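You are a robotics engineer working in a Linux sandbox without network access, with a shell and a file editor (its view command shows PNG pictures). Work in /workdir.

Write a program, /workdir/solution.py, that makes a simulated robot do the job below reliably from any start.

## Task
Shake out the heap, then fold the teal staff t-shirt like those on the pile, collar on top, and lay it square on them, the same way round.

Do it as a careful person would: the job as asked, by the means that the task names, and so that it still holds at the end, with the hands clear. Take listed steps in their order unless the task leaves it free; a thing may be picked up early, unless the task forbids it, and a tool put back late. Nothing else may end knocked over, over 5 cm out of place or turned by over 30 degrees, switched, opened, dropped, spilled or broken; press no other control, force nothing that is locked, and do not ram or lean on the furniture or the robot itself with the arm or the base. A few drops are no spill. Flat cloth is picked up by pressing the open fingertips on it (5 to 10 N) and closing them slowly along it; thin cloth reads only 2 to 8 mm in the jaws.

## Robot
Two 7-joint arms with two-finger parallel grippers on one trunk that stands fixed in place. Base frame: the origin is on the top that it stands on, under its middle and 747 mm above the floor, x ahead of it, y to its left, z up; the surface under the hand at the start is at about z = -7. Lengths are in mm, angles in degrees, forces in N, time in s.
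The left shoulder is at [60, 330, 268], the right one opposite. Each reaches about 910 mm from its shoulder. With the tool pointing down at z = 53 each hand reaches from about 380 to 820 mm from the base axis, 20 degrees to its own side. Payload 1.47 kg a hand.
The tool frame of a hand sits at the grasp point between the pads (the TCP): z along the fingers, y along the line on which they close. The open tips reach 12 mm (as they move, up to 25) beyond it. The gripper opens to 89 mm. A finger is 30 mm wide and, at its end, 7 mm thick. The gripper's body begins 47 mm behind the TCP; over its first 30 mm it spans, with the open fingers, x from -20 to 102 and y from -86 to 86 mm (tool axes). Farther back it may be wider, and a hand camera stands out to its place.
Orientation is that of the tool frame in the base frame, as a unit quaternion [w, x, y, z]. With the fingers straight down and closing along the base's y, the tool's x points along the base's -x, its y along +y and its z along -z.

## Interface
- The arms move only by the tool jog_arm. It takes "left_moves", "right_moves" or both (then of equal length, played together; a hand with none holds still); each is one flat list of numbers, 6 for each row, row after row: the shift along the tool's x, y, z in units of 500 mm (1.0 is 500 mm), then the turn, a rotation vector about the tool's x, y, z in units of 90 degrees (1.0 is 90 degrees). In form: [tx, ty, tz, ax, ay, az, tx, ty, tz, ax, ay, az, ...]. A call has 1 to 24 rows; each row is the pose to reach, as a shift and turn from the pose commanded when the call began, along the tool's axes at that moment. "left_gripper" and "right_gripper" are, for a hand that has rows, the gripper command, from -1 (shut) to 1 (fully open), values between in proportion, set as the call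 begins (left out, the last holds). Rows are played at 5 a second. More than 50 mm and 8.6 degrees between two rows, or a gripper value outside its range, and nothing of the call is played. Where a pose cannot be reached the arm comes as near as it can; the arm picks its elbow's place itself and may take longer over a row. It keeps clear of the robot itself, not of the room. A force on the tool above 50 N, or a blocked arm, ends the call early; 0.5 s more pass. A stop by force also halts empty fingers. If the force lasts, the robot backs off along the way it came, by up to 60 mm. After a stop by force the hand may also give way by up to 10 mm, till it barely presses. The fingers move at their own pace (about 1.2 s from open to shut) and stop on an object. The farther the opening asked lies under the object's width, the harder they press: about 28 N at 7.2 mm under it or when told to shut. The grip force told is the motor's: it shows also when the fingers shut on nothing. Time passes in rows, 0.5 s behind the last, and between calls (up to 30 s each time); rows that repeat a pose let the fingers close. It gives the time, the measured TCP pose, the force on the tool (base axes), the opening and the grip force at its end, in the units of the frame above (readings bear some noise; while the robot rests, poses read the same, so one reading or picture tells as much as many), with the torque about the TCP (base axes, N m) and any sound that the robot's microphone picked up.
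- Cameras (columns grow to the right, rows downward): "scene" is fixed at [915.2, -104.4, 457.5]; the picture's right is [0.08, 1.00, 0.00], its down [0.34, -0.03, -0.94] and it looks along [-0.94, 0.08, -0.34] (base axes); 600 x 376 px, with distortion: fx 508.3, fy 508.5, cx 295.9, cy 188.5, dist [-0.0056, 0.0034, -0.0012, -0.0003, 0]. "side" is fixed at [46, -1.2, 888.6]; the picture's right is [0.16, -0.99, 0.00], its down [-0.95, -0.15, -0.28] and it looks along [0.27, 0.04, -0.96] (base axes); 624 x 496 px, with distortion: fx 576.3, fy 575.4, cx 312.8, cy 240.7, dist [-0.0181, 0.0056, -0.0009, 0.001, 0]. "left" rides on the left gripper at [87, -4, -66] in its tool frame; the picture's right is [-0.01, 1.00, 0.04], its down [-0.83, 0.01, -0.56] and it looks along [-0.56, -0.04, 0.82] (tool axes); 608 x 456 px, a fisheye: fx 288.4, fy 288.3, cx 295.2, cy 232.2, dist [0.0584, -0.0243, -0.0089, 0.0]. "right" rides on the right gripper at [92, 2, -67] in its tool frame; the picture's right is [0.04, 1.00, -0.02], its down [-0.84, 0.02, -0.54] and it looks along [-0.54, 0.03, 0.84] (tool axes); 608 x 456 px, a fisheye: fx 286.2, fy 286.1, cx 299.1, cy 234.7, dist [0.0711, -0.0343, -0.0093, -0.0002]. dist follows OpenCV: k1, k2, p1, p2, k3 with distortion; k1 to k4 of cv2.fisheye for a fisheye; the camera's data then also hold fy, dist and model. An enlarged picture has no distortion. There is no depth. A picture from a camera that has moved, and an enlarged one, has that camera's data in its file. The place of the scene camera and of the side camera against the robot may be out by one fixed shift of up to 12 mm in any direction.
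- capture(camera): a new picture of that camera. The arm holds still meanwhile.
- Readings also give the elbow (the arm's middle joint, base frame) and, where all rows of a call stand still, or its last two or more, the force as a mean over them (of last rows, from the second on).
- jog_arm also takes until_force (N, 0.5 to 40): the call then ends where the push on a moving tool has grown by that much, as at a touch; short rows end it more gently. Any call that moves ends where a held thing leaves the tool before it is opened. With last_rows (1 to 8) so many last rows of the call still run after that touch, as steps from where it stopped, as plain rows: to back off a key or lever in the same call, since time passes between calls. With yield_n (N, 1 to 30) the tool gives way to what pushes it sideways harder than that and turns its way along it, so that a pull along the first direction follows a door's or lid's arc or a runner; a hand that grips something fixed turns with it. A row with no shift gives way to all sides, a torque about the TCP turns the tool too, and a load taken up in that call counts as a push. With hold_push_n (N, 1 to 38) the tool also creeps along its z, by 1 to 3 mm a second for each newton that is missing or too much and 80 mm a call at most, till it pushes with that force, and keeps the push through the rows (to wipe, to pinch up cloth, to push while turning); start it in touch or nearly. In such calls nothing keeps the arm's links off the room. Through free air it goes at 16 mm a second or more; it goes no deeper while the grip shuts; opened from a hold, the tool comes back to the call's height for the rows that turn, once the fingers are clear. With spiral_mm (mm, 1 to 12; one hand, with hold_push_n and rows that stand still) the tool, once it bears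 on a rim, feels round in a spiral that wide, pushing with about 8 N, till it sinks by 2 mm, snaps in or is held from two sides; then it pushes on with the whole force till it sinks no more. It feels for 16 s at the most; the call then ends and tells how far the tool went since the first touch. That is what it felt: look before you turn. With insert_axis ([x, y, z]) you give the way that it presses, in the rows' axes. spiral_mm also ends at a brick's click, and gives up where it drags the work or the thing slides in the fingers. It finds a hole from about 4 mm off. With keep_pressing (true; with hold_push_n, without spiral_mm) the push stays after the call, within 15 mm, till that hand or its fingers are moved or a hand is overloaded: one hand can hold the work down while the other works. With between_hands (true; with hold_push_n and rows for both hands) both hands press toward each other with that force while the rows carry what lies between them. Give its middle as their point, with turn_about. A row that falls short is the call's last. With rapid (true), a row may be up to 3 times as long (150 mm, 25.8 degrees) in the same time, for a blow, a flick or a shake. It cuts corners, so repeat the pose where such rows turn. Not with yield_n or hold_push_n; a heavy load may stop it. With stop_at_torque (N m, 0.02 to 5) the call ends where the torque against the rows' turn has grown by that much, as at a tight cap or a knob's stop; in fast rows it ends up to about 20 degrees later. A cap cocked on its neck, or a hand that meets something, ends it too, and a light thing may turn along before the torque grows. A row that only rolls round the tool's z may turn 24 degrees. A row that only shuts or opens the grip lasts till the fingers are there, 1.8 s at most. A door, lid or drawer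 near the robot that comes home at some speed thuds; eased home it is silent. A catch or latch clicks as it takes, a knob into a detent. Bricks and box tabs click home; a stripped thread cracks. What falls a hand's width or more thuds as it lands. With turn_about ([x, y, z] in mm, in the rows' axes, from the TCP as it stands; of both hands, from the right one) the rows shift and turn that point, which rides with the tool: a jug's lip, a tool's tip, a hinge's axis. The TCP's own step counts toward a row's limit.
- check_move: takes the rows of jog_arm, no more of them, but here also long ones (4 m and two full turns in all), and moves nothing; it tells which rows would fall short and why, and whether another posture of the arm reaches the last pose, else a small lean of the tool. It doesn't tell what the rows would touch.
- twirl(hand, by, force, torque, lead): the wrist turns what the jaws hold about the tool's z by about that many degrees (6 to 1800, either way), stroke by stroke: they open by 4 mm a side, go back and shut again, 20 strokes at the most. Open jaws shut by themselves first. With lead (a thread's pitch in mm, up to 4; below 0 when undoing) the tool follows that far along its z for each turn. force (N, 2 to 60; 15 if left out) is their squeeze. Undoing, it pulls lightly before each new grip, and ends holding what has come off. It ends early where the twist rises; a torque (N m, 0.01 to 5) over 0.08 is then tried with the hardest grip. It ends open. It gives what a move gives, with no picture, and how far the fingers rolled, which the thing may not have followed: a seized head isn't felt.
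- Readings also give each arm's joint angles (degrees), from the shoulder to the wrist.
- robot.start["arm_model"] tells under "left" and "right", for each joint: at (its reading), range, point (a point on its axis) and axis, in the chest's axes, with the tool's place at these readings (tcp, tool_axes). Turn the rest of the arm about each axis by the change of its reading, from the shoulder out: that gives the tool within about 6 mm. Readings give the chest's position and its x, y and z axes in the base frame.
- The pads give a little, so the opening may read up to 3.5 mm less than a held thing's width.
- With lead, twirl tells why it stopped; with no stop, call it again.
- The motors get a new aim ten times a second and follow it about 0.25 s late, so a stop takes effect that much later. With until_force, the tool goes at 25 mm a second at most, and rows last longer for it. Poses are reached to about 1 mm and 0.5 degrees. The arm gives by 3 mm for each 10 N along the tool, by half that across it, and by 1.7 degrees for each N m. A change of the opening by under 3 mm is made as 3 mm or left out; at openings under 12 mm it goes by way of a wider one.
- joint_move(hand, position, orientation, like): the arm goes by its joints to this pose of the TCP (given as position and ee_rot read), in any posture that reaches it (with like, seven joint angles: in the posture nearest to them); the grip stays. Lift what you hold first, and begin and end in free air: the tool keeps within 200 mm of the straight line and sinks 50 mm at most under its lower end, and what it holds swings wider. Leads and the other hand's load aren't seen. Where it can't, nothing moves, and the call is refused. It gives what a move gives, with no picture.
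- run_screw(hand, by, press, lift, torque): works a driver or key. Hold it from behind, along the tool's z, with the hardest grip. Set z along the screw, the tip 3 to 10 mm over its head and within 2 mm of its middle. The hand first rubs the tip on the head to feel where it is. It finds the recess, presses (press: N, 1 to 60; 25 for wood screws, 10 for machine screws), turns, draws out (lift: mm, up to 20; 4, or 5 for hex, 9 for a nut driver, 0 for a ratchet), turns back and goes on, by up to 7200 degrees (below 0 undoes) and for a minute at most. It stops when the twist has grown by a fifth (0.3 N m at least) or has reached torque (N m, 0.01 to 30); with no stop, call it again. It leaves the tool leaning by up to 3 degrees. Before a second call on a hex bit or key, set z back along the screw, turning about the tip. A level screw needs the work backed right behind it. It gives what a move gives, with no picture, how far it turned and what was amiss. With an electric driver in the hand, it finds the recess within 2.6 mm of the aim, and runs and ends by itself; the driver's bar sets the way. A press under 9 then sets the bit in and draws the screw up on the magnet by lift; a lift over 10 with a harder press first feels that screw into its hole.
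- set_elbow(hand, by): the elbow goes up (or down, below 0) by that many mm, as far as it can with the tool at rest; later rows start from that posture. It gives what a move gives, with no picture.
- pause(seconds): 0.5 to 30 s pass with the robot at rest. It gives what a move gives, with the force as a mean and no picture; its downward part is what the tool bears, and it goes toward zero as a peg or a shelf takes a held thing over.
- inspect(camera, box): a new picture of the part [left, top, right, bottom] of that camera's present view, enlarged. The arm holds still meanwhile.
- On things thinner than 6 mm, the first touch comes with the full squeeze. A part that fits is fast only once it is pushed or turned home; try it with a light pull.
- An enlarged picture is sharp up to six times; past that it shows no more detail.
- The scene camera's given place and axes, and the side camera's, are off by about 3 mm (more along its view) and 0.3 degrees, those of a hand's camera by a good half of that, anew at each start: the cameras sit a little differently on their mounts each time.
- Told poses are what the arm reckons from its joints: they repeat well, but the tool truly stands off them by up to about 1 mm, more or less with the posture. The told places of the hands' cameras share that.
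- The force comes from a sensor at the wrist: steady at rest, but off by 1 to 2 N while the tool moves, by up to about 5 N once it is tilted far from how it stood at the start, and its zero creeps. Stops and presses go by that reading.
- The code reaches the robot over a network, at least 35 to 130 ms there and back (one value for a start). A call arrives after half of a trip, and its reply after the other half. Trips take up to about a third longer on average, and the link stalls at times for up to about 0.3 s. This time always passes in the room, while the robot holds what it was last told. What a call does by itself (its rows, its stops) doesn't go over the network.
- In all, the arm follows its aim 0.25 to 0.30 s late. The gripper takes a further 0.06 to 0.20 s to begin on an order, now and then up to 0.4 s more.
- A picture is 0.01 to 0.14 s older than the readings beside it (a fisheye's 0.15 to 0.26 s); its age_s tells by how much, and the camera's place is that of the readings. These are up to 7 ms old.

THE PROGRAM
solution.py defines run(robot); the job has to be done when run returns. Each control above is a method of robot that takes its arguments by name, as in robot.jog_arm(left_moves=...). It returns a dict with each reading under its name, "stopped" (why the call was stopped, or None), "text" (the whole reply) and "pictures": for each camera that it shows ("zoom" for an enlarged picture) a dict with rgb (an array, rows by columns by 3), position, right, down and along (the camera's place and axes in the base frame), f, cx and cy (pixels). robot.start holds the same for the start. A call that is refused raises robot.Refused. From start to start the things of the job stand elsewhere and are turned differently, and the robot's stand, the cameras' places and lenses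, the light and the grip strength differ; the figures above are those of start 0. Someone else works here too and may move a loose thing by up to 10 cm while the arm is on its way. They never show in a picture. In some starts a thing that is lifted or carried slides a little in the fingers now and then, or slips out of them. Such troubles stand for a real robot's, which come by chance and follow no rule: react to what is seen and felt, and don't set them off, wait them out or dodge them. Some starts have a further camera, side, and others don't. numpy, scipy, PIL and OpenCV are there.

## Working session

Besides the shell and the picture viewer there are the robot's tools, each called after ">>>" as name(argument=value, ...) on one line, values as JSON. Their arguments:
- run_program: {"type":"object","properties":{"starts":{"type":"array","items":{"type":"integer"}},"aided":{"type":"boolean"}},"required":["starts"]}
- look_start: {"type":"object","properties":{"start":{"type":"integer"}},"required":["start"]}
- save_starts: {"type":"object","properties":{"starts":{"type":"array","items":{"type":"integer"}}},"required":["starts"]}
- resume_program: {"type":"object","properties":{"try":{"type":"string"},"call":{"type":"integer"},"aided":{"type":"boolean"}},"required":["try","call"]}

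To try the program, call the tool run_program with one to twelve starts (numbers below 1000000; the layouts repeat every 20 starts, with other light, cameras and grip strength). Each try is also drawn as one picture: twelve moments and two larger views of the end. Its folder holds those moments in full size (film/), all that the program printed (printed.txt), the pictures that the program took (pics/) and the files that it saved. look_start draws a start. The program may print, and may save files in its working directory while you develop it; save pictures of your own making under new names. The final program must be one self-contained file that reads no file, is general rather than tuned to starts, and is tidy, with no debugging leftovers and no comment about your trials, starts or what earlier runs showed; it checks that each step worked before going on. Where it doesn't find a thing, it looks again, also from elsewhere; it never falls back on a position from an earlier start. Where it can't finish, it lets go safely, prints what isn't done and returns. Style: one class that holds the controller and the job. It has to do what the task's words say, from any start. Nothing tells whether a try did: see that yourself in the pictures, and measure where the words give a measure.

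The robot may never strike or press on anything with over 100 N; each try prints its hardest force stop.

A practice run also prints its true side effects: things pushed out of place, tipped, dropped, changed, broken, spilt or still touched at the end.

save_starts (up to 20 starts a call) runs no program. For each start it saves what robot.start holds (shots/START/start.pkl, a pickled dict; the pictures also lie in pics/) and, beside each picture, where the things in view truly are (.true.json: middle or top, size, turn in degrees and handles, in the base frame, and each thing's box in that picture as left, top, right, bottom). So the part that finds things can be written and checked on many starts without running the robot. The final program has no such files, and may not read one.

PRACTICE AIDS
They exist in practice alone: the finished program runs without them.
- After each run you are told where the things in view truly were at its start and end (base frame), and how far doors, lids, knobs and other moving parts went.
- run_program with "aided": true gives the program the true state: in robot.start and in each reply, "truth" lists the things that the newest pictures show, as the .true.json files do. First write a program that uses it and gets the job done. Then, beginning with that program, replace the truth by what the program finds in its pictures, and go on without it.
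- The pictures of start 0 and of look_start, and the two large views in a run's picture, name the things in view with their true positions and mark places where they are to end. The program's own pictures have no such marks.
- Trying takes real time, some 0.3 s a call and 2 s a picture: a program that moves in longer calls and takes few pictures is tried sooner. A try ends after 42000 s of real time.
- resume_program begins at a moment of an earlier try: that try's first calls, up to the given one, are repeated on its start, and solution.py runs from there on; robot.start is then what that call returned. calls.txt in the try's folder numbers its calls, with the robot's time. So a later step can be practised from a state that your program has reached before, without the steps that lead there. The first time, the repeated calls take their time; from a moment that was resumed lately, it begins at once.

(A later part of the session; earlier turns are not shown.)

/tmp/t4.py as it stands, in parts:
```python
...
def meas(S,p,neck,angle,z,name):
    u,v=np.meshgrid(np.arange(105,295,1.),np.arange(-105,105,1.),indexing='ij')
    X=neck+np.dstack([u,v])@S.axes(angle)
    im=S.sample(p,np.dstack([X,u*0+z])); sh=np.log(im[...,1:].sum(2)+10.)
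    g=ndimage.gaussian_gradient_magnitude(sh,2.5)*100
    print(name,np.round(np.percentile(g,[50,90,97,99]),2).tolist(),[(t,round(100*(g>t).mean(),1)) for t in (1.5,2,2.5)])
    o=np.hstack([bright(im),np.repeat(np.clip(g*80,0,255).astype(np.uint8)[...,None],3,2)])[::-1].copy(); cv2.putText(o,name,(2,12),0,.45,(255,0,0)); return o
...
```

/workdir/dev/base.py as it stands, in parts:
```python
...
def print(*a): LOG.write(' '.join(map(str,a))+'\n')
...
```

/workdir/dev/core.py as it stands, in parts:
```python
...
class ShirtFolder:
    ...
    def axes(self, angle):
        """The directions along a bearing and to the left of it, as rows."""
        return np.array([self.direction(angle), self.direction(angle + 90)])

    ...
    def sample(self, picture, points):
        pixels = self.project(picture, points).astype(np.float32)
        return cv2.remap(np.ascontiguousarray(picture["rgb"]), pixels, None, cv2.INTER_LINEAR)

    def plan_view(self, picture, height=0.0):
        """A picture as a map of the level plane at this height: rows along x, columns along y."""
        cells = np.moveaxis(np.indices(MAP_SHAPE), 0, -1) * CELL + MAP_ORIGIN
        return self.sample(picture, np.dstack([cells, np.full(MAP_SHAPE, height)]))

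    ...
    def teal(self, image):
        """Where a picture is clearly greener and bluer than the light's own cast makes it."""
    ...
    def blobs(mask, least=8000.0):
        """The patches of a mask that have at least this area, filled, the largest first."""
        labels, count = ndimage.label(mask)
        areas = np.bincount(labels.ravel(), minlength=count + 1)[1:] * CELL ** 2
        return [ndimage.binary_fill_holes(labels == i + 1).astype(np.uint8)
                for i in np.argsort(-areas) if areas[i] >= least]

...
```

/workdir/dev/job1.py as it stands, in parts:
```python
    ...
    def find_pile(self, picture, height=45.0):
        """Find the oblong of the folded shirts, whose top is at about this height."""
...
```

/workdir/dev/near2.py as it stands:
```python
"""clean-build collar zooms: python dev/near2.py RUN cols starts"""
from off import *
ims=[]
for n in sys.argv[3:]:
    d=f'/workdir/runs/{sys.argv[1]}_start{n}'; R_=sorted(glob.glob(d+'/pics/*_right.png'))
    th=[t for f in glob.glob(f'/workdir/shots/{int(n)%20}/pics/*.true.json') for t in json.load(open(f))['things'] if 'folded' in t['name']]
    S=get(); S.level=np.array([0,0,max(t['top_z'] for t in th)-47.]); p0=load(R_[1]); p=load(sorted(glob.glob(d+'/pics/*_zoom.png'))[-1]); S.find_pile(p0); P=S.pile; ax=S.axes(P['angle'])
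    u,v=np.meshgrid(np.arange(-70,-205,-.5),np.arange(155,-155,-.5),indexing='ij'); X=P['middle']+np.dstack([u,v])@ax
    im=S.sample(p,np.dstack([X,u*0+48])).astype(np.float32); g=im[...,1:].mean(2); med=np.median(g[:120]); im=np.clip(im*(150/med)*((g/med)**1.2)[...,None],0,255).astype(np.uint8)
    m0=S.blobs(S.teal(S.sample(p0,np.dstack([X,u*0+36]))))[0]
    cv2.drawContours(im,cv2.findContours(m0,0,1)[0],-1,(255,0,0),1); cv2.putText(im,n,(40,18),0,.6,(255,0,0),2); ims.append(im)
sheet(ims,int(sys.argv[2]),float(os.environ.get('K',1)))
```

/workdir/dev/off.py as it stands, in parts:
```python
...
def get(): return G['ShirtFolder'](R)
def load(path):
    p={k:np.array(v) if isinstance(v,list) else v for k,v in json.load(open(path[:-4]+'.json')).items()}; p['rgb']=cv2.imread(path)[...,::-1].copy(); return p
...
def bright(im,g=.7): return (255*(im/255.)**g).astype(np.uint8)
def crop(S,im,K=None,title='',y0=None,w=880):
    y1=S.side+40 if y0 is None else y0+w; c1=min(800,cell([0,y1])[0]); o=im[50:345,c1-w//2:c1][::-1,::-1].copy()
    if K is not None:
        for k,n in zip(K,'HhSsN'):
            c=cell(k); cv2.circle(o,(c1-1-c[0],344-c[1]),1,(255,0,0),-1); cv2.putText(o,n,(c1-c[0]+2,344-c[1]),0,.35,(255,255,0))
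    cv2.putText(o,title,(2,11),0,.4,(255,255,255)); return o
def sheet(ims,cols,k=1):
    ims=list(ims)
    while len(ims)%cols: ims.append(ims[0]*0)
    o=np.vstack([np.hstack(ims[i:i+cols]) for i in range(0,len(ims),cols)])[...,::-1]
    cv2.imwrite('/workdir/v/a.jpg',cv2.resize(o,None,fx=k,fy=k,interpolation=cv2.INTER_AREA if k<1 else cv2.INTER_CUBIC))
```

View /workdir/v/a.jpg

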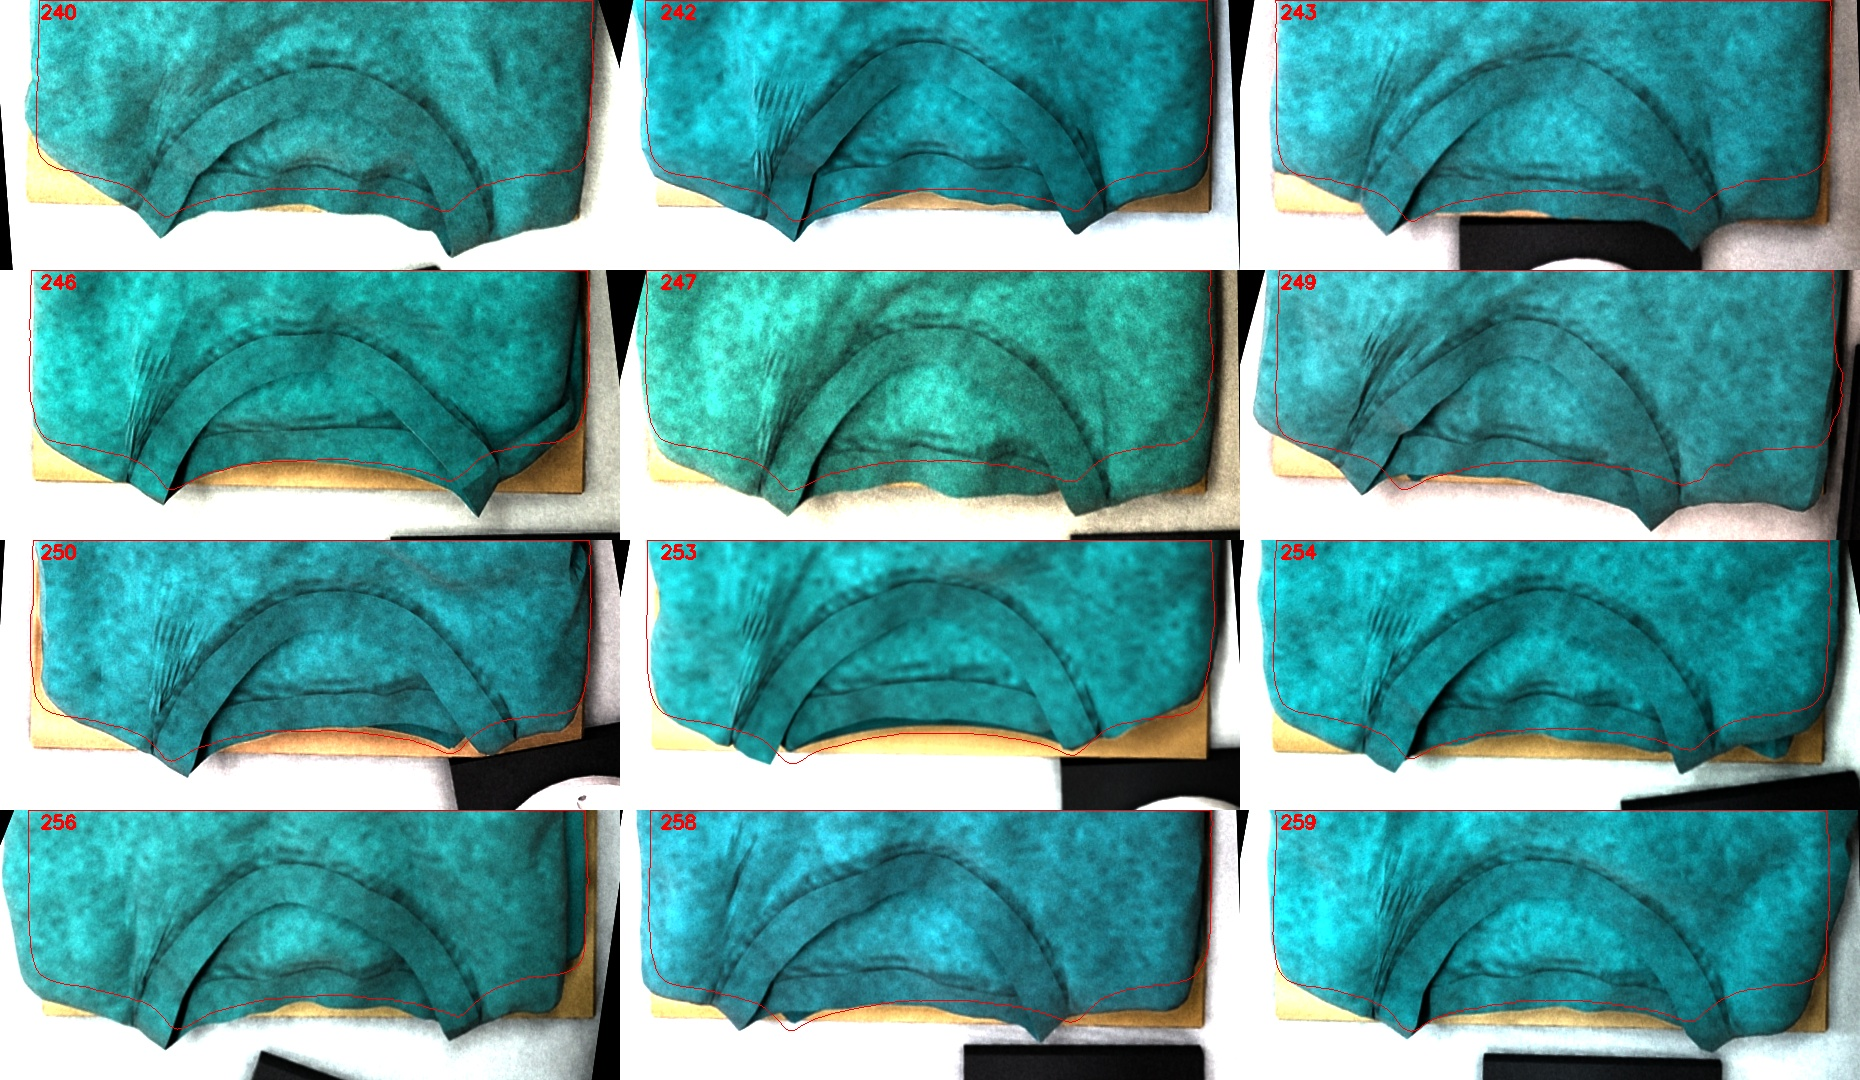

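```bash
cd /workdir; python - <<'EOF'
import json,glob
for n in (0,9,2):
    seen=set()
    for f in glob.glob(f'/workdir/shots/{n}/pics/*.true.json'):
        for t in json.load(open(f))['things']:
            if ('folded' in t['name'] or 'board' in t['name']) and str(t['centre']) not in seen:
                seen.add(str(t['centre'])); print(n,{k:v for k,v in t.items() if k!='box'})
EOF
cat > dev/meas.py <<'EOF'
"""clean-build extents: python dev/meas.py RUN starts"""
from off import *
A=[]
for n in sys.argv[2:]:
    d=f'/workdir/runs/{sys.argv[1]}_start{n}'; R_=sorted(glob.glob(d+'/pics/*_right.png'))
    th=[t for f in glob.glob(f'/workdir/shots/{int(n)%20}/pics/*.true.json') for t in json.load(open(f))['things'] if 'folded' in t['name']]; T=max(th,key=lambda t:t['top_z'])
    S=get(); S.level=np.array([0,0,T['top_z']-47.]); p0,p=load(R_[1]),load(R_[-1]); z=load(sorted(glob.glob(d+'/pics/*_zoom.png'))[-1]); S.find_pile(p0); P=S.pile; ax=S.axes(P['angle'])
    u,v=np.meshgrid(np.arange(225,-225,-1.),np.arange(190,-190,-1.),indexing='ij'); X=P['middle']+np.dstack([u,v])@ax
    def M(p,h): return S.blobs(S.teal(S.sample(p,np.dstack([X,u*0+h]))),4000)[0]>0
    m=M(p,50); m0=M(p0,33); mz=M(z,48)
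    e=lambda m:np.array([u[m].max(),-u[m].min(),v[m].max(),-v[m].min()])
    r=lambda m:np.array([np.percentile(u[m],98),-np.percentile(u[m],2),np.percentile(v[m],98),-np.percentile(v[m],2)])
    de,dr=e(m)-e(m0),r(m)-r(m0); A.append(np.r_[de,dr,de[:2].sum(),de[2:].sum(),dr[:2].sum(),dr[2:].sum()])
    print(n,'pile',e(m0),'| outermost F,N,L,R',de,'size',de[:2].sum(),de[2:].sum(),'| body',dr,'size',dr[:2].sum(),dr[2:].sum(),'| zoom near',-u[mz].min())
print(np.mean(A,0),np.std(A,0),sep='\n')
EOF
python dev/meas.py 025 240 242 243 246 247 249 250 253 254 256 258 259;  python dev/meas.py 023 161 163 164 165 171 176 177 179 180 193
```

```text
0 {'name': 'folded teal t-shirt', 'centre': [374.0, -372.0, 29.0], 'corners': [[247.0, -223.0, 32.0], [213.0, -481.0, 37.0], [526.0, -523.0, 30.0], [582.0, -280.0, 28.0]], 'top_z': 40.0}
0 {'name': 'folded teal t-shirt', 'centre': [379.0, -379.0, 11.0], 'corners': [[259.0, -225.0, 14.0], [214.0, -480.0, 19.0], [523.0, -536.0, 11.0], [589.0, -298.0, 10.0]], 'top_z': 20.0}
0 {'name': 'shirt board', 'centre': [378.0, -377.0, -3.0], 'size': [300.0, 390.0, 8.0], 'yaw': 76.0, 'tilt': 0, 'foot_top_z': [-7.0, 1.0]}
9 {'name': 'folded teal t-shirt', 'centre': [389.0, -449.0, 34.0], 'corners': [[554.0, -294.0, 33.0], [219.0, -352.0, 37.0], [273.0, -607.0, 42.0], [583.0, -541.0, 35.0]], 'top_z': 45.0}
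9 {'name': 'folded teal t-shirt', 'centre': [396.0, -454.0, 15.0], 'corners': [[567.0, -308.0, 15.0], [232.0, -350.0, 19.0], [273.0, -605.0, 23.0], [584.0, -555.0, 16.0]], 'top_z': 25.0}
9 {'name': 'shirt board', 'centre': [394.0, -453.0, 2.0], 'size': [300.0, 390.0, 8.0], 'yaw': 95.0, 'tilt': 0, 'foot_top_z': [-2.0, 6.0]}
2 {'name': 'folded teal t-shirt', 'centre': [368.0, -188.0, 36.0], 'corners': [[524.0, -23.0, 34.0], [193.0, -100.0, 38.0], [262.0, -352.0, 43.0], [547.0, -297.0, 43.0]], 'top_z': 46.0}
2 {'name': 'folded teal t-shirt', 'centre': [375.0, -193.0, 17.0], 'corners': [[537.0, -36.0, 17.0], [205.0, -98.0, 20.0], [262.0, -350.0, 25.0], [548.0, -309.0, 25.0]], 'top_z': 27.0}
2 {'name': 'shirt board', 'centre': [373.0, -191.0, 4.0], 'size': [300.0, 390.0, 8.0], 'yaw': 99.0, 'tilt': 0, 'foot_top_z': [0.0, 8.0]}
240 pile [171. 179. 137. 143.] | outermost F,N,L,R [ 5. 12.  5.  0.] size 17.0 5.0 | body [5. 8. 4. 0.] size 13.0 4.0 | zoom near 196.0
242 pile [171. 182. 144. 141.] | outermost F,N,L,R [14.  3.  7. -3.] size 17.0 4.0 | body [ 8.  2.  5. -2.] size 10.0 3.0 | zoom near 189.0
243 pile [168. 182. 137. 141.] | outermost F,N,L,R [-2.  9.  2. -5.] size 7.0 -3.0 | body [ 1.  7.  1. -4.] size 8.0 -3.0 | zoom near 194.0
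246 pile [169. 181. 141. 140.] | outermost F,N,L,R [ 0.  6. -3. -5.] size 6.0 -8.0 | body [ 1.  0. -2. -5.] size 1.0 -7.0 | zoom near 191.0
247 pile [169. 182. 143. 141.] | outermost F,N,L,R [-1.  4.  4.  0.] size 3.0 4.0 | body [-1.  8.  2.  0.] size 7.0 2.0 | zoom near 191.0
249 pile [170. 181. 137. 147.] | outermost F,N,L,R [11. 11. 10.  4.] size 22.0 14.0 | body [3. 8. 5. 4.] size 11.0 9.0 | zoom near 198.0
250 pile [170. 182. 141. 141.] | outermost F,N,L,R [ 4.  0. -4. -2.] size 4.0 -6.0 | body [ 6. -4. -3. -1.] size 2.0 -4.0 | zoom near 187.0
253 pile [170. 184. 143. 142.] | outermost F,N,L,R [ 2. -8.  0.  0.] size -6.0 0.0 | body [ 3. -9. -2.  2.] size -6.0 0.0 | zoom near 181.0
254 pile [169. 181. 139. 140.] | outermost F,N,L,R [ 6. -2.  6.  4.] size 4.0 10.0 | body [3. 0. 3. 2.] size 3.0 5.0 | zoom near 185.0
256 pile [170. 181. 143. 139.] | outermost F,N,L,R [ 9.  1. 10. -5.] size 10.0 5.0 | body [ 9.  1.  4. -5.] size 10.0 -1.0 | zoom near 188.0
258 pile [169. 182. 142. 141.] | outermost F,N,L,R [ 0. -3.  4. -5.] size -3.0 -1.0 | body [ 1. -3.  4. -4.] size -2.0 0.0 | zoom near 184.0
259 pile [169. 182. 139. 140.] | outermost F,N,L,R [ 0.  4.  3. 13.] size 4.0 16.0 | body [1. 1. 4. 8.] size 2.0 12.0 | zoom near 190.0
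[ 4.   3.1  3.7 -0.3  3.3  1.6  2.1 -0.4  7.1  3.3  4.9  1.7]
[4.9 5.7 4.3 5.1 3.  5.2 2.8 3.8 7.9 7.1 5.6 5.2]
161 pile [170. 181. 139. 140.] | outermost F,N,L,R [ 1. 12.  5.  0.] size 13.0 5.0 | body [-2.  8.  4. -1.] size 6.0 3.0 | zoom near 196.0
163 pile [169. 182. 139. 140.] | outermost F,N,L,R [ 7. -4.  0.  0.] size 3.0 0.0 | body [ 1. -5. -1. -1.] size -4.0 -2.0 | zoom near 183.0
164 pile [171. 183. 143. 142.] | outermost F,N,L,R [ 2.  5. -1.  6.] size 7.0 5.0 | body [ 3.  4. -2.  3.] size 7.0 1.0 | zoom near 192.0
165 pile [169. 181. 142. 141.] | outermost F,N,L,R [-1. 13.  4.  5.] size 12.0 9.0 | body [-1.  5.  3.  2.] size 4.0 5.0 | zoom near 196.0
171 pile [170. 182. 141. 142.] | outermost F,N,L,R [ 4. -5. -1. -7.] size -1.0 -8.0 | body [ 3. -6.  0. -7.] size -3.0 -7.0 | zoom near 181.0
176 pile [171. 181. 143. 138.] | outermost F,N,L,R [ 1. -2.  6.  7.] size -1.0 13.0 | body [ 0. -1.  3.  5.] size -1.0 8.0 | zoom near 183.0
177 pile [170. 182. 140. 141.] | outermost F,N,L,R [-2. 16. -3.  8.] size 14.0 5.0 | body [-2. 11. -5.  6.] size 9.0 1.0 | zoom near 199.0
179 pile [169. 182. 139. 140.] | outermost F,N,L,R [-2.  3.  4.  0.] size 1.0 4.0 | body [ 0.  2.  4. -2.] size 2.0 2.0 | zoom near 190.0
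180 pile [169. 179. 136. 142.] | outermost F,N,L,R [ 1. 10.  2. -1.] size 11.0 1.0 | body [ 2.  6. -1.  0.] size 8.0 -1.0 | zoom near 194.0
193 pile [168. 180. 141. 140.] | outermost F,N,L,R [ -2. -11.  -3.  -1.] size -13.0 -4.0 | body [ 0. -5. -4.  1.] size -5.0 -3.0 | zoom near 175.0
[0.9 3.7 1.3 1.7 0.4 1.9 0.1 0.6 4.6 3.  2.3 0.7]
[2.8 8.6 3.2 4.4 1.7 5.6 3.1 3.6 8.1 5.8 5.  4. ]
```

```bash
cd /workdir; grep -n -i "stop\|left the tool\|thud" runs/025_start*/calls.txt | cut -c1-170 | head; head -5 runs/025_start253/calls.txt | cut -c1-200; cat > dev/all2.py <<'EOF'
"""clean-build plan views before each regrip: python dev/all2.py RUN cols scale starts"""
from off import *
ims=[]
for n in sys.argv[4:]:
    d=f'/workdir/runs/{sys.argv[1]}_start{n}'; S=get(); S.level=np.array([0,0,-5.]); S.side=600
    F=[f for f in sorted(glob.glob(d+'/pics/*.png')) if f[-8:-4] in('left','ight')][3:]; N=[int(os.path.basename(f)[:3]) for f in F]
    for i,f in enumerate(F):
        p=load(f)
        if (i+1<len(F) and N[i+1]-N[i]<=3) or p['along'][2]>-.6 or (p['position'][0]<330 and N[i]-N[i-1]==1): continue
        ims.append(crop(S,bright(S.plan_view(p,5)),None,f'{n} {os.path.basename(f)[:5]}'))
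print(len(ims)); sheet(ims,int(sys.argv[2]),float(sys.argv[3]))
EOF
python dev/all2.py 025 7 0.6 253
```

```text
1 3.4 s joint_move
2 6.9 s joint_move
3 7.0 s capture
4 9.8 s jog_arm
5 13.7 s jog_arm
26
```

View /workdir/v/a.jpg

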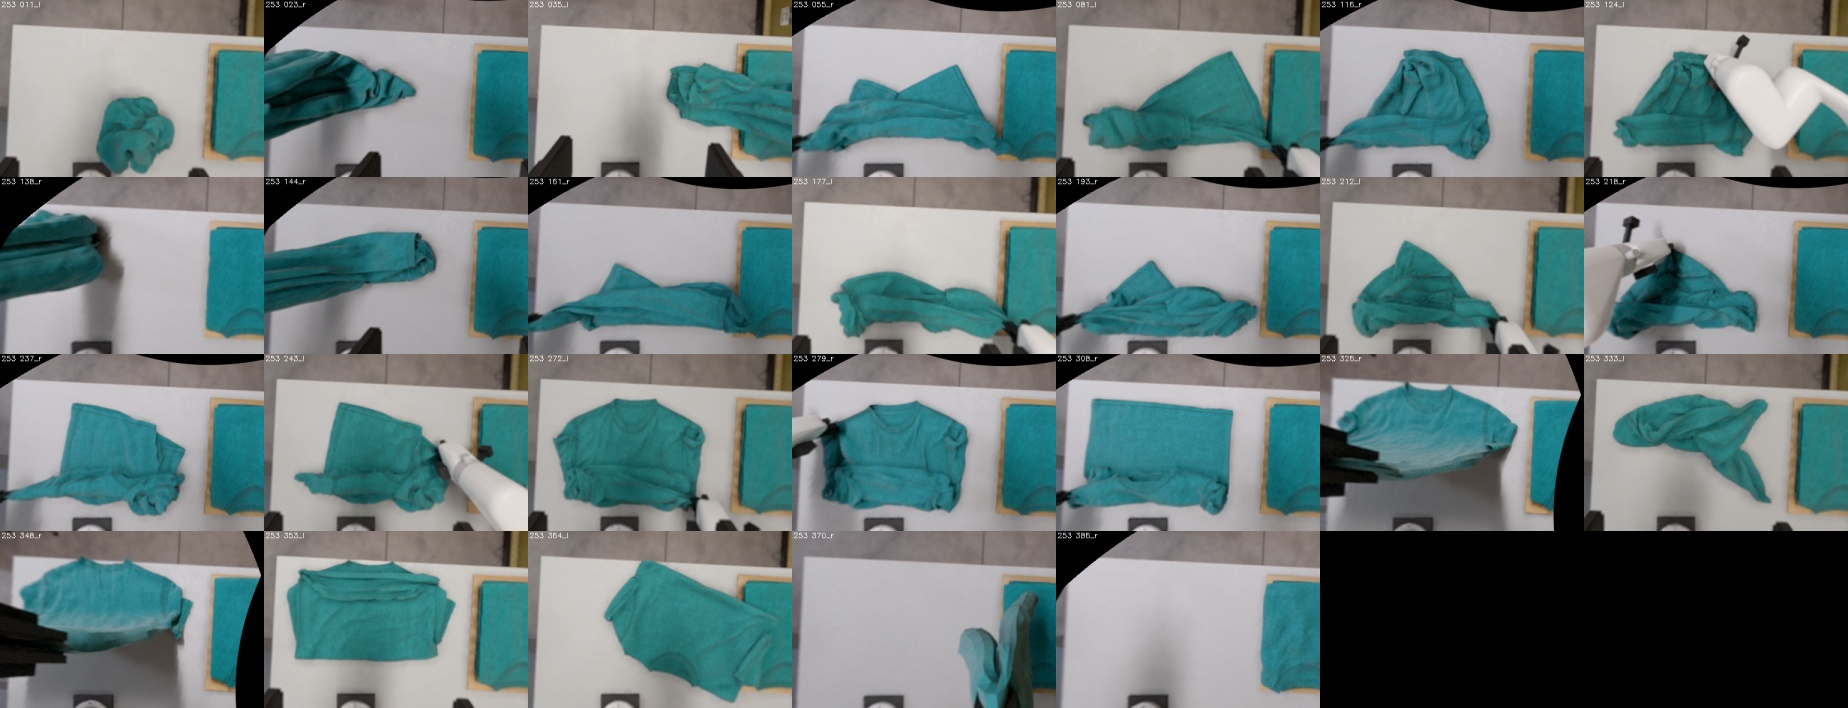

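View /workdir/runs/025_start253/film.png

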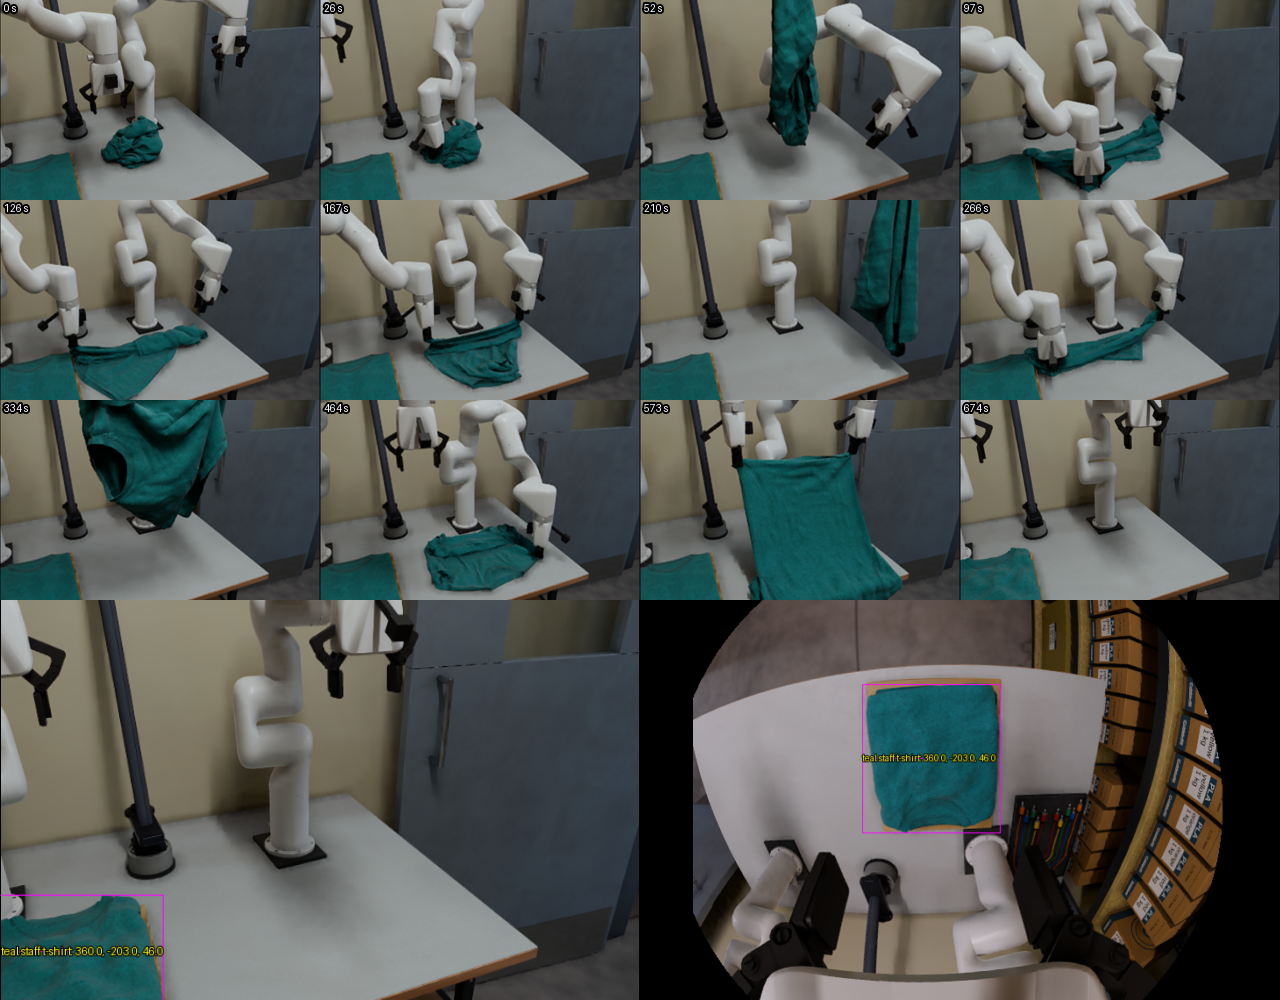

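```bash
cd /workdir; md5sum solution.py
```

```text
893a3c51d44978fc212778c2cf167f3c  solution.py
```

>>> run_program(starts=[260,261,264,265,268,269,271,272,273,275,276,277])

```text
start 260: the program ran to its end; ended at 264 s after 119 calls; force stops 0; side effects: none; picture: runs/026_start260/film.png
truly, at the start (base frame, mm): teal staff t-shirt middle [278.0, -43.0, 32.0], its own corners (two of the hem, then the upper outer ends) [[282.0, 49.0, -5.0], [319.0, -49.0, -5.0], [163.0, 23.0, 7.0], [355.0, 30.0, -6.0]], the middle of its top edge [271.0, -162.0, -2.0], 13% lying open; folded teal t-shirt middle [374.0, -372.0, 29.0]; folded teal t-shirt middle [379.0, -379.0, 11.0]; shirt board middle [378.0, -377.0, -3.0], turned 76.0 degrees
truly, at the end (base frame, mm): teal staff t-shirt middle [394.0, -382.0, 49.0], its own corners (two of the hem, then the upper outer ends) [[234.0, -363.0, 51.0], [282.0, -306.0, 40.0], [331.0, -416.0, 53.0], [372.0, -336.0, 38.0]], the middle of its top edge [217.0, -362.0, 47.0], 27% lying open
The shirt lies folded on the pile.

start 261: the program ran to its end; ended at 488 s after 251 calls; force stops 0; side effects: none; picture: runs/026_start261/film.png
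truly, at the start (base frame, mm): teal staff t-shirt middle [302.0, 123.0, 33.0], its own corners (two of the hem, then the upper outer ends) [[229.0, 224.0, -2.0], [227.0, 165.0, 18.0], [182.0, 204.0, 6.0], [370.0, 174.0, -6.0]], the middle of its top edge [260.0, 6.0, -2.0], 14% lying open; folded teal t-shirt middle [345.0, -284.0, 29.0]
truly, at the end (base frame, mm): teal staff t-shirt middle [367.0, -287.0, 49.0], its own corners (two of the hem, then the upper outer ends) [[217.0, -295.0, 41.0], [243.0, -254.0, 45.0], [329.0, -320.0, 44.0], [316.0, -224.0, 38.0]], the middle of its top edge [193.0, -287.0, 42.0], 27% lying open
The shirt lies folded on the pile.

start 264: the program ran to its end; ended at 526 s after 289 calls; force stops 0; side effects: none; picture: runs/026_start264/film.png
truly, at the start (base frame, mm): teal staff t-shirt middle [300.0, 123.0, 35.0], its own corners (two of the hem, then the upper outer ends) [[297.0, 217.0, -5.0], [318.0, 111.0, -7.0], [179.0, 209.0, 3.0], [363.0, 189.0, -8.0]], the middle of its top edge [263.0, 15.0, -4.0], 12% lying open; folded teal t-shirt middle [337.0, -216.0, 27.0]; folded teal t-shirt middle [343.0, -222.0, 8.0]; shirt board middle [341.0, -220.0, -5.0], turned 88.0 degrees
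truly, at the end (base frame, mm): teal staff t-shirt middle [362.0, -211.0, 46.0], its own corners (two of the hem, then the upper outer ends) [[214.0, -232.0, 38.0], [241.0, -175.0, 37.0], [322.0, -263.0, 45.0], [289.0, -149.0, 36.0]], the middle of its top edge [183.0, -211.0, 39.0], 27% lying open
The shirt lies folded on the pile.

start 265: the program ran to its end; ended at 328 s after 150 calls; force stops 0; side effects: none; picture: runs/026_start265/film.png
truly, at the start (base frame, mm): teal staff t-shirt middle [263.0, 171.0, 36.0], its own corners (two of the hem, then the upper outer ends) [[272.0, 268.0, 0.0], [310.0, 161.0, 0.0], [158.0, 235.0, 12.0], [352.0, 233.0, -1.0]], the middle of its top edge [261.0, 44.0, 3.0], 14% lying open; folded teal t-shirt middle [356.0, -216.0, 35.0]; folded teal t-shirt middle [362.0, -222.0, 16.0]; shirt board middle [361.0, -220.0, 2.0], turned 84.0 degrees
truly, at the end (base frame, mm): teal staff t-shirt middle [381.0, -221.0, 53.0], its own corners (two of the hem, then the upper outer ends) [[235.0, -229.0, 46.0], [254.0, -168.0, 50.0], [325.0, -258.0, 50.0], [330.0, -157.0, 43.0]], the middle of its top edge [207.0, -205.0, 46.0], 27% lying open
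Setback: stopped in row 12 (left hand): the held thing left the tool; the commanded pose is now the measured one.
The shirt lies folded on the pile.

start 268: the program ran to its end; ended at 546 s after 273 calls; force stops 0; side effects: none; picture: runs/026_start268/film.png
truly, at the start (base frame, mm): teal staff t-shirt middle [195.0, 172.0, 42.0], its own corners (two of the hem, then the upper outer ends) [[209.0, 80.0, 1.0], [176.0, 182.0, -1.0], [325.0, 101.0, 10.0], [140.0, 100.0, -1.0]], the middle of its top edge [219.0, 284.0, 2.0], 12% lying open; folded teal t-shirt middle [351.0, -177.0, 34.0]; folded teal t-shirt middle [358.0, -182.0, 15.0]; shirt board middle [356.0, -180.0, 2.0], turned 94.0 degrees
truly, at the end (base frame, mm): teal staff t-shirt middle [368.0, -177.0, 53.0], its own corners (two of the hem, then the upper outer ends) [[216.0, -207.0, 47.0], [235.0, -148.0, 43.0], [307.0, -228.0, 52.0], [329.0, -131.0, 40.0]], the middle of its top edge [199.0, -208.0, 47.0], 27% lying open
The shirt lies folded on the pile.

start 269: the program ran to its end; ended at 256 s after 123 calls; force stops 0; side effects: none; picture: runs/026_start269/film.png
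truly, at the start (base frame, mm): teal staff t-shirt middle [240.0, -63.0, 42.0], its own corners (two of the hem, then the upper outer ends) [[251.0, -156.0, 2.0], [222.0, -53.0, 0.0], [368.0, -139.0, 10.0], [183.0, -133.0, -1.0]], the middle of its top edge [268.0, 48.0, 3.0], 12% lying open; folded teal t-shirt middle [389.0, -449.0, 34.0]; folded teal t-shirt middle [396.0, -454.0, 15.0]; shirt board middle [394.0, -453.0, 2.0], turned 95.0 degrees
truly, at the end (base frame, mm): teal staff t-shirt middle [408.0, -444.0, 54.0], its own corners (two of the hem, then the upper outer ends) [[267.0, -489.0, 50.0], [271.0, -425.0, 45.0], [365.0, -499.0, 51.0], [342.0, -412.0, 41.0]], the middle of its top edge [242.0, -453.0, 47.0], 26% lying open
The shirt lies folded on the pile.

start 271: the program ran to its end; ended at 495 s after 244 calls; force stops 0; side effects: none; picture: runs/026_start271/film.png
truly, at the start (base frame, mm): teal staff t-shirt middle [293.0, 133.0, 41.0], its own corners (two of the hem, then the upper outer ends) [[289.0, 226.0, 1.0], [311.0, 121.0, -1.0], [171.0, 217.0, 9.0], [355.0, 199.0, -2.0]], the middle of its top edge [258.0, 25.0, 2.0], 12% lying open; folded teal t-shirt middle [373.0, -242.0, 33.0]; folded teal t-shirt middle [379.0, -248.0, 14.0]; shirt board middle [377.0, -246.0, 1.0], turned 87.0 degrees
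truly, at the end (base frame, mm): teal staff t-shirt middle [399.0, -246.0, 52.0], its own corners (two of the hem, then the upper outer ends) [[257.0, -251.0, 47.0], [314.0, -170.0, 58.0], [346.0, -289.0, 51.0], [352.0, -204.0, 42.0]], the middle of its top edge [218.0, -241.0, 45.0], 30% lying open
Setback: the shirt didn't halve to the pile's length.
The shirt lies folded on the pile.

start 272: the program ran to its end; ended at 260 s after 124 calls; force stops 0; side effects: none; picture: runs/026_start272/film.png
truly, at the start (base frame, mm): teal staff t-shirt middle [224.0, 148.0, 42.0], its own corners (two of the hem, then the upper outer ends) [[238.0, 56.0, 2.0], [205.0, 158.0, 0.0], [354.0, 76.0, 10.0], [169.0, 76.0, -1.0]], the middle of its top edge [249.0, 259.0, 3.0], 12% lying open; folded teal t-shirt middle [372.0, -193.0, 34.0]; folded teal t-shirt middle [379.0, -198.0, 15.0]; shirt board middle [377.0, -197.0, 2.0], turned 97.0 degrees
truly, at the end (base frame, mm): teal staff t-shirt middle [399.0, -189.0, 53.0], its own corners (two of the hem, then the upper outer ends) [[252.0, -214.0, 46.0], [264.0, -179.0, 45.0], [348.0, -264.0, 54.0], [352.0, -150.0, 44.0]], the middle of its top edge [225.0, -214.0, 46.0], 28% lying open
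The shirt lies folded on the pile.

start 273: the program ran to its end; ended at 250 s after 125 calls; force stops 0; side effects: none; picture: runs/026_start273/film.png
truly, at the start (base frame, mm): teal staff t-shirt middle [264.0, 192.0, 34.0], its own corners (two of the hem, then the upper outer ends) [[263.0, 269.0, -7.0], [284.0, 156.0, -6.0], [119.0, 181.0, -6.0], [331.0, 239.0, -8.0]], the middle of its top edge [230.0, 61.0, -4.0], 14% lying open; folded teal t-shirt middle [337.0, -201.0, 28.0]; folded teal t-shirt middle [343.0, -207.0, 9.0]; shirt board middle [342.0, -205.0, -4.0], turned 87.0 degrees
truly, at the end (base frame, mm): teal staff t-shirt middle [364.0, -205.0, 47.0], its own corners (two of the hem, then the upper outer ends) [[221.0, -215.0, 39.0], [229.0, -176.0, 37.0], [300.0, -269.0, 50.0], [326.0, -150.0, 36.0]], the middle of its top edge [185.0, -197.0, 39.0], 28% lying open
The shirt lies folded on the pile.

start 275: the program ran to its end; ended at 282 s after 126 calls; force stops 0; side effects: none; picture: runs/026_start275/film.png
truly, at the start (base frame, mm): teal staff t-shirt middle [236.0, 153.0, 43.0], its own corners (two of the hem, then the upper outer ends) [[249.0, 61.0, 2.0], [217.0, 163.0, 0.0], [366.0, 81.0, 10.0], [181.0, 82.0, 0.0]], the middle of its top edge [261.0, 265.0, 3.0], 12% lying open; folded teal t-shirt middle [382.0, -198.0, 35.0]; folded teal t-shirt middle [388.0, -203.0, 16.0]; shirt board middle [387.0, -202.0, 3.0], turned 89.0 degrees
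truly, at the end (base frame, mm): teal staff t-shirt middle [400.0, -196.0, 54.0], its own corners (two of the hem, then the upper outer ends) [[256.0, -229.0, 47.0], [272.0, -167.0, 44.0], [352.0, -257.0, 54.0], [341.0, -133.0, 42.0]], the middle of its top edge [236.0, -200.0, 47.0], 25% lying open
The shirt lies folded on the pile.

start 276: the program ran to its end; ended at 269 s after 125 calls; force stops 0; side effects: none; picture: runs/026_start276/film.png
truly, at the start (base frame, mm): teal staff t-shirt middle [283.0, 141.0, 32.0], its own corners (two of the hem, then the upper outer ends) [[266.0, 267.0, -4.0], [192.0, 215.0, -4.0], [154.0, 217.0, 3.0], [341.0, 210.0, -7.0]], the middle of its top edge [251.0, 27.0, -4.0], 13% lying open; folded teal t-shirt middle [350.0, -220.0, 28.0]; folded teal t-shirt middle [358.0, -223.0, 9.0]; shirt board middle [356.0, -222.0, -4.0], turned 110.0 degrees
truly, at the end (base frame, mm): teal staff t-shirt middle [370.0, -219.0, 47.0], its own corners (two of the hem, then the upper outer ends) [[238.0, -294.0, 39.0], [231.0, -230.0, 39.0], [347.0, -298.0, 47.0], [303.0, -215.0, 37.0]], the middle of its top edge [205.0, -261.0, 40.0], 27% lying open
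The shirt lies folded on the pile.

start 277: the program ran to its end; ended at 366 s after 174 calls; force stops 0; side effects: none; picture: runs/026_start277/film.png
truly, at the start (base frame, mm): teal staff t-shirt middle [290.0, 122.0, 39.0], its own corners (two of the hem, then the upper outer ends) [[287.0, 216.0, -1.0], [307.0, 110.0, -3.0], [170.0, 209.0, 7.0], [353.0, 187.0, -4.0]], the middle of its top edge [252.0, 14.0, 0.0], 12% lying open; folded teal t-shirt middle [354.0, -255.0, 31.0]; folded teal t-shirt middle [360.0, -261.0, 13.0]
truly, at the end (base frame, mm): teal staff t-shirt middle [367.0, -258.0, 49.0], its own corners (two of the hem, then the upper outer ends) [[202.0, -275.0, 43.0], [245.0, -207.0, 40.0], [315.0, -312.0, 48.0], [310.0, -196.0, 39.0]], the middle of its top edge [193.0, -238.0, 42.0], 28% lying open
The shirt lies folded on the pile.
```

```bash
cd /workdir; S="260 261 264 265 268 269 271 272 273 275 276 277"; python dev/meas.py 026 $S; python dev/near2.py 026 3 $S; cp v/a.jpg v/near.jpg; K=1.2 python dev/fin2.py 026 4 $S
```

```text
260 pile [169. 179. 136. 142.] | outermost F,N,L,R [ 2.  6.  6. 10.] size 8.0 16.0 | body [2. 4. 2. 5.] size 6.0 7.0 | zoom near 190.0
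261 pile [171. 183. 140. 142.] | outermost F,N,L,R [ 7.  0. -6.  1.] size 7.0 -5.0 | body [10. -2. -6.  2.] size 8.0 -4.0 | zoom near 191.0
264 pile [169. 183. 142. 141.] | outermost F,N,L,R [ 8.  2.  2. -4.] size 10.0 -2.0 | body [ 8.  2.  1. -4.] size 10.0 -3.0 | zoom near 187.0
265 pile [171. 184. 143. 142.] | outermost F,N,L,R [ 6. -5. -6.  0.] size 1.0 -6.0 | body [ 6. -4. -4.  1.] size 2.0 -3.0 | zoom near 185.0
268 pile [168. 180. 143. 140.] | outermost F,N,L,R [ 1.  6.  4. -3.] size 7.0 1.0 | body [ 2.  4.  0. -1.] size 6.0 -1.0 | zoom near 192.0
269 pile [171. 181. 137. 147.] | outermost F,N,L,R [ 0. -2. 11. -5.] size -2.0 6.0 | body [ 0. -5.  5. -4.] size -5.0 1.0 | zoom near 184.0
271 pile [171. 182. 142. 142.] | outermost F,N,L,R [11.  3. 11. 13.] size 14.0 24.0 | body [ 9.  3.  6. 13.] size 12.0 19.0 | zoom near 187.0
272 pile [171. 182. 144. 140.] | outermost F,N,L,R [16. -3.  1.  6.] size 13.0 7.0 | body [11. -6.  1.  3.] size 5.0 4.0 | zoom near 186.0
273 pile [170. 183. 143. 142.] | outermost F,N,L,R [ 7.  1. -3.  3.] size 8.0 0.0 | body [ 7.  1. -2.  3.] size 8.0 1.0 | zoom near 189.0
275 pile [170. 181. 143. 141.] | outermost F,N,L,R [-1.  0. -1. -5.] size -1.0 -6.0 | body [ 1. -5. -1. -4.] size -4.0 -5.0 | zoom near 184.0
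276 pile [170. 180. 143. 138.] | outermost F,N,L,R [ 1. -2.  3. 11.] size -1.0 14.0 | body [ 1.  0. -1.  4.] size 1.0 3.0 | zoom near 183.0
277 pile [170. 182. 141. 141.] | outermost F,N,L,R [ 3. 14.  2.  5.] size 17.0 7.0 | body [ 0. 11.  2.  6.] size 11.0 8.0 | zoom near 200.0
[5.1 1.7 2.  2.7 4.8 0.2 0.2 2.  6.8 4.7 5.  2.2]
[4.8 4.9 5.4 6.1 4.  4.8 3.3 4.7 6.1 9.1 5.3 6.5]
260 L,W 336 265 far,near,left(f,m,n),right(f,m,n) diff [  2  -1  -3   6   1   3 -15   0] most beyond pile 24
261 L,W 340 268 far,near,left(f,m,n),right(f,m,n) diff [ 8  5 -3 -6 -7  1 -8 -2] most beyond pile 18
264 L,W 339 268 far,near,left(f,m,n),right(f,m,n) diff [ 7 -2  6  2 -2  4  2  2] most beyond pile 17
265 L,W 341 271 far,near,left(f,m,n),right(f,m,n) diff [ 3  7 -2 -2 -6  6 -5  1] most beyond pile 16
268 L,W 335 269 far,near,left(f,m,n),right(f,m,n) diff [ 1 -3 -3  5  0  7 -4  3] most beyond pile 17
269 L,W 340 267 far,near,left(f,m,n),right(f,m,n) diff [-1  7  3  5 10  0 -4  8] most beyond pile 10
271 L,W 341 270 far,near,left(f,m,n),right(f,m,n) diff [  7  -3   3   9   7 -11 -19 -11] most beyond pile 20
272 L,W 339 271 far,near,left(f,m,n),right(f,m,n) diff [ 11   8   5   5  -1   5 -10   5] most beyond pile 24
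273 L,W 340 271 far,near,left(f,m,n),right(f,m,n) diff [ 2 -2  1  0 -2  0 -9  4] most beyond pile 16
275 L,W 338 270 far,near,left(f,m,n),right(f,m,n) diff [-1  6  2  2 -3  6  2  3] most beyond pile 9
276 L,W 338 271 far,near,left(f,m,n),right(f,m,n) diff [ -1   2  -5   1   5   5 -12   1] most beyond pile 15
277 L,W 340 269 far,near,left(f,m,n),right(f,m,n) diff [ -1 -11   1   5   3   0  -9  -5] most beyond pile 27
```

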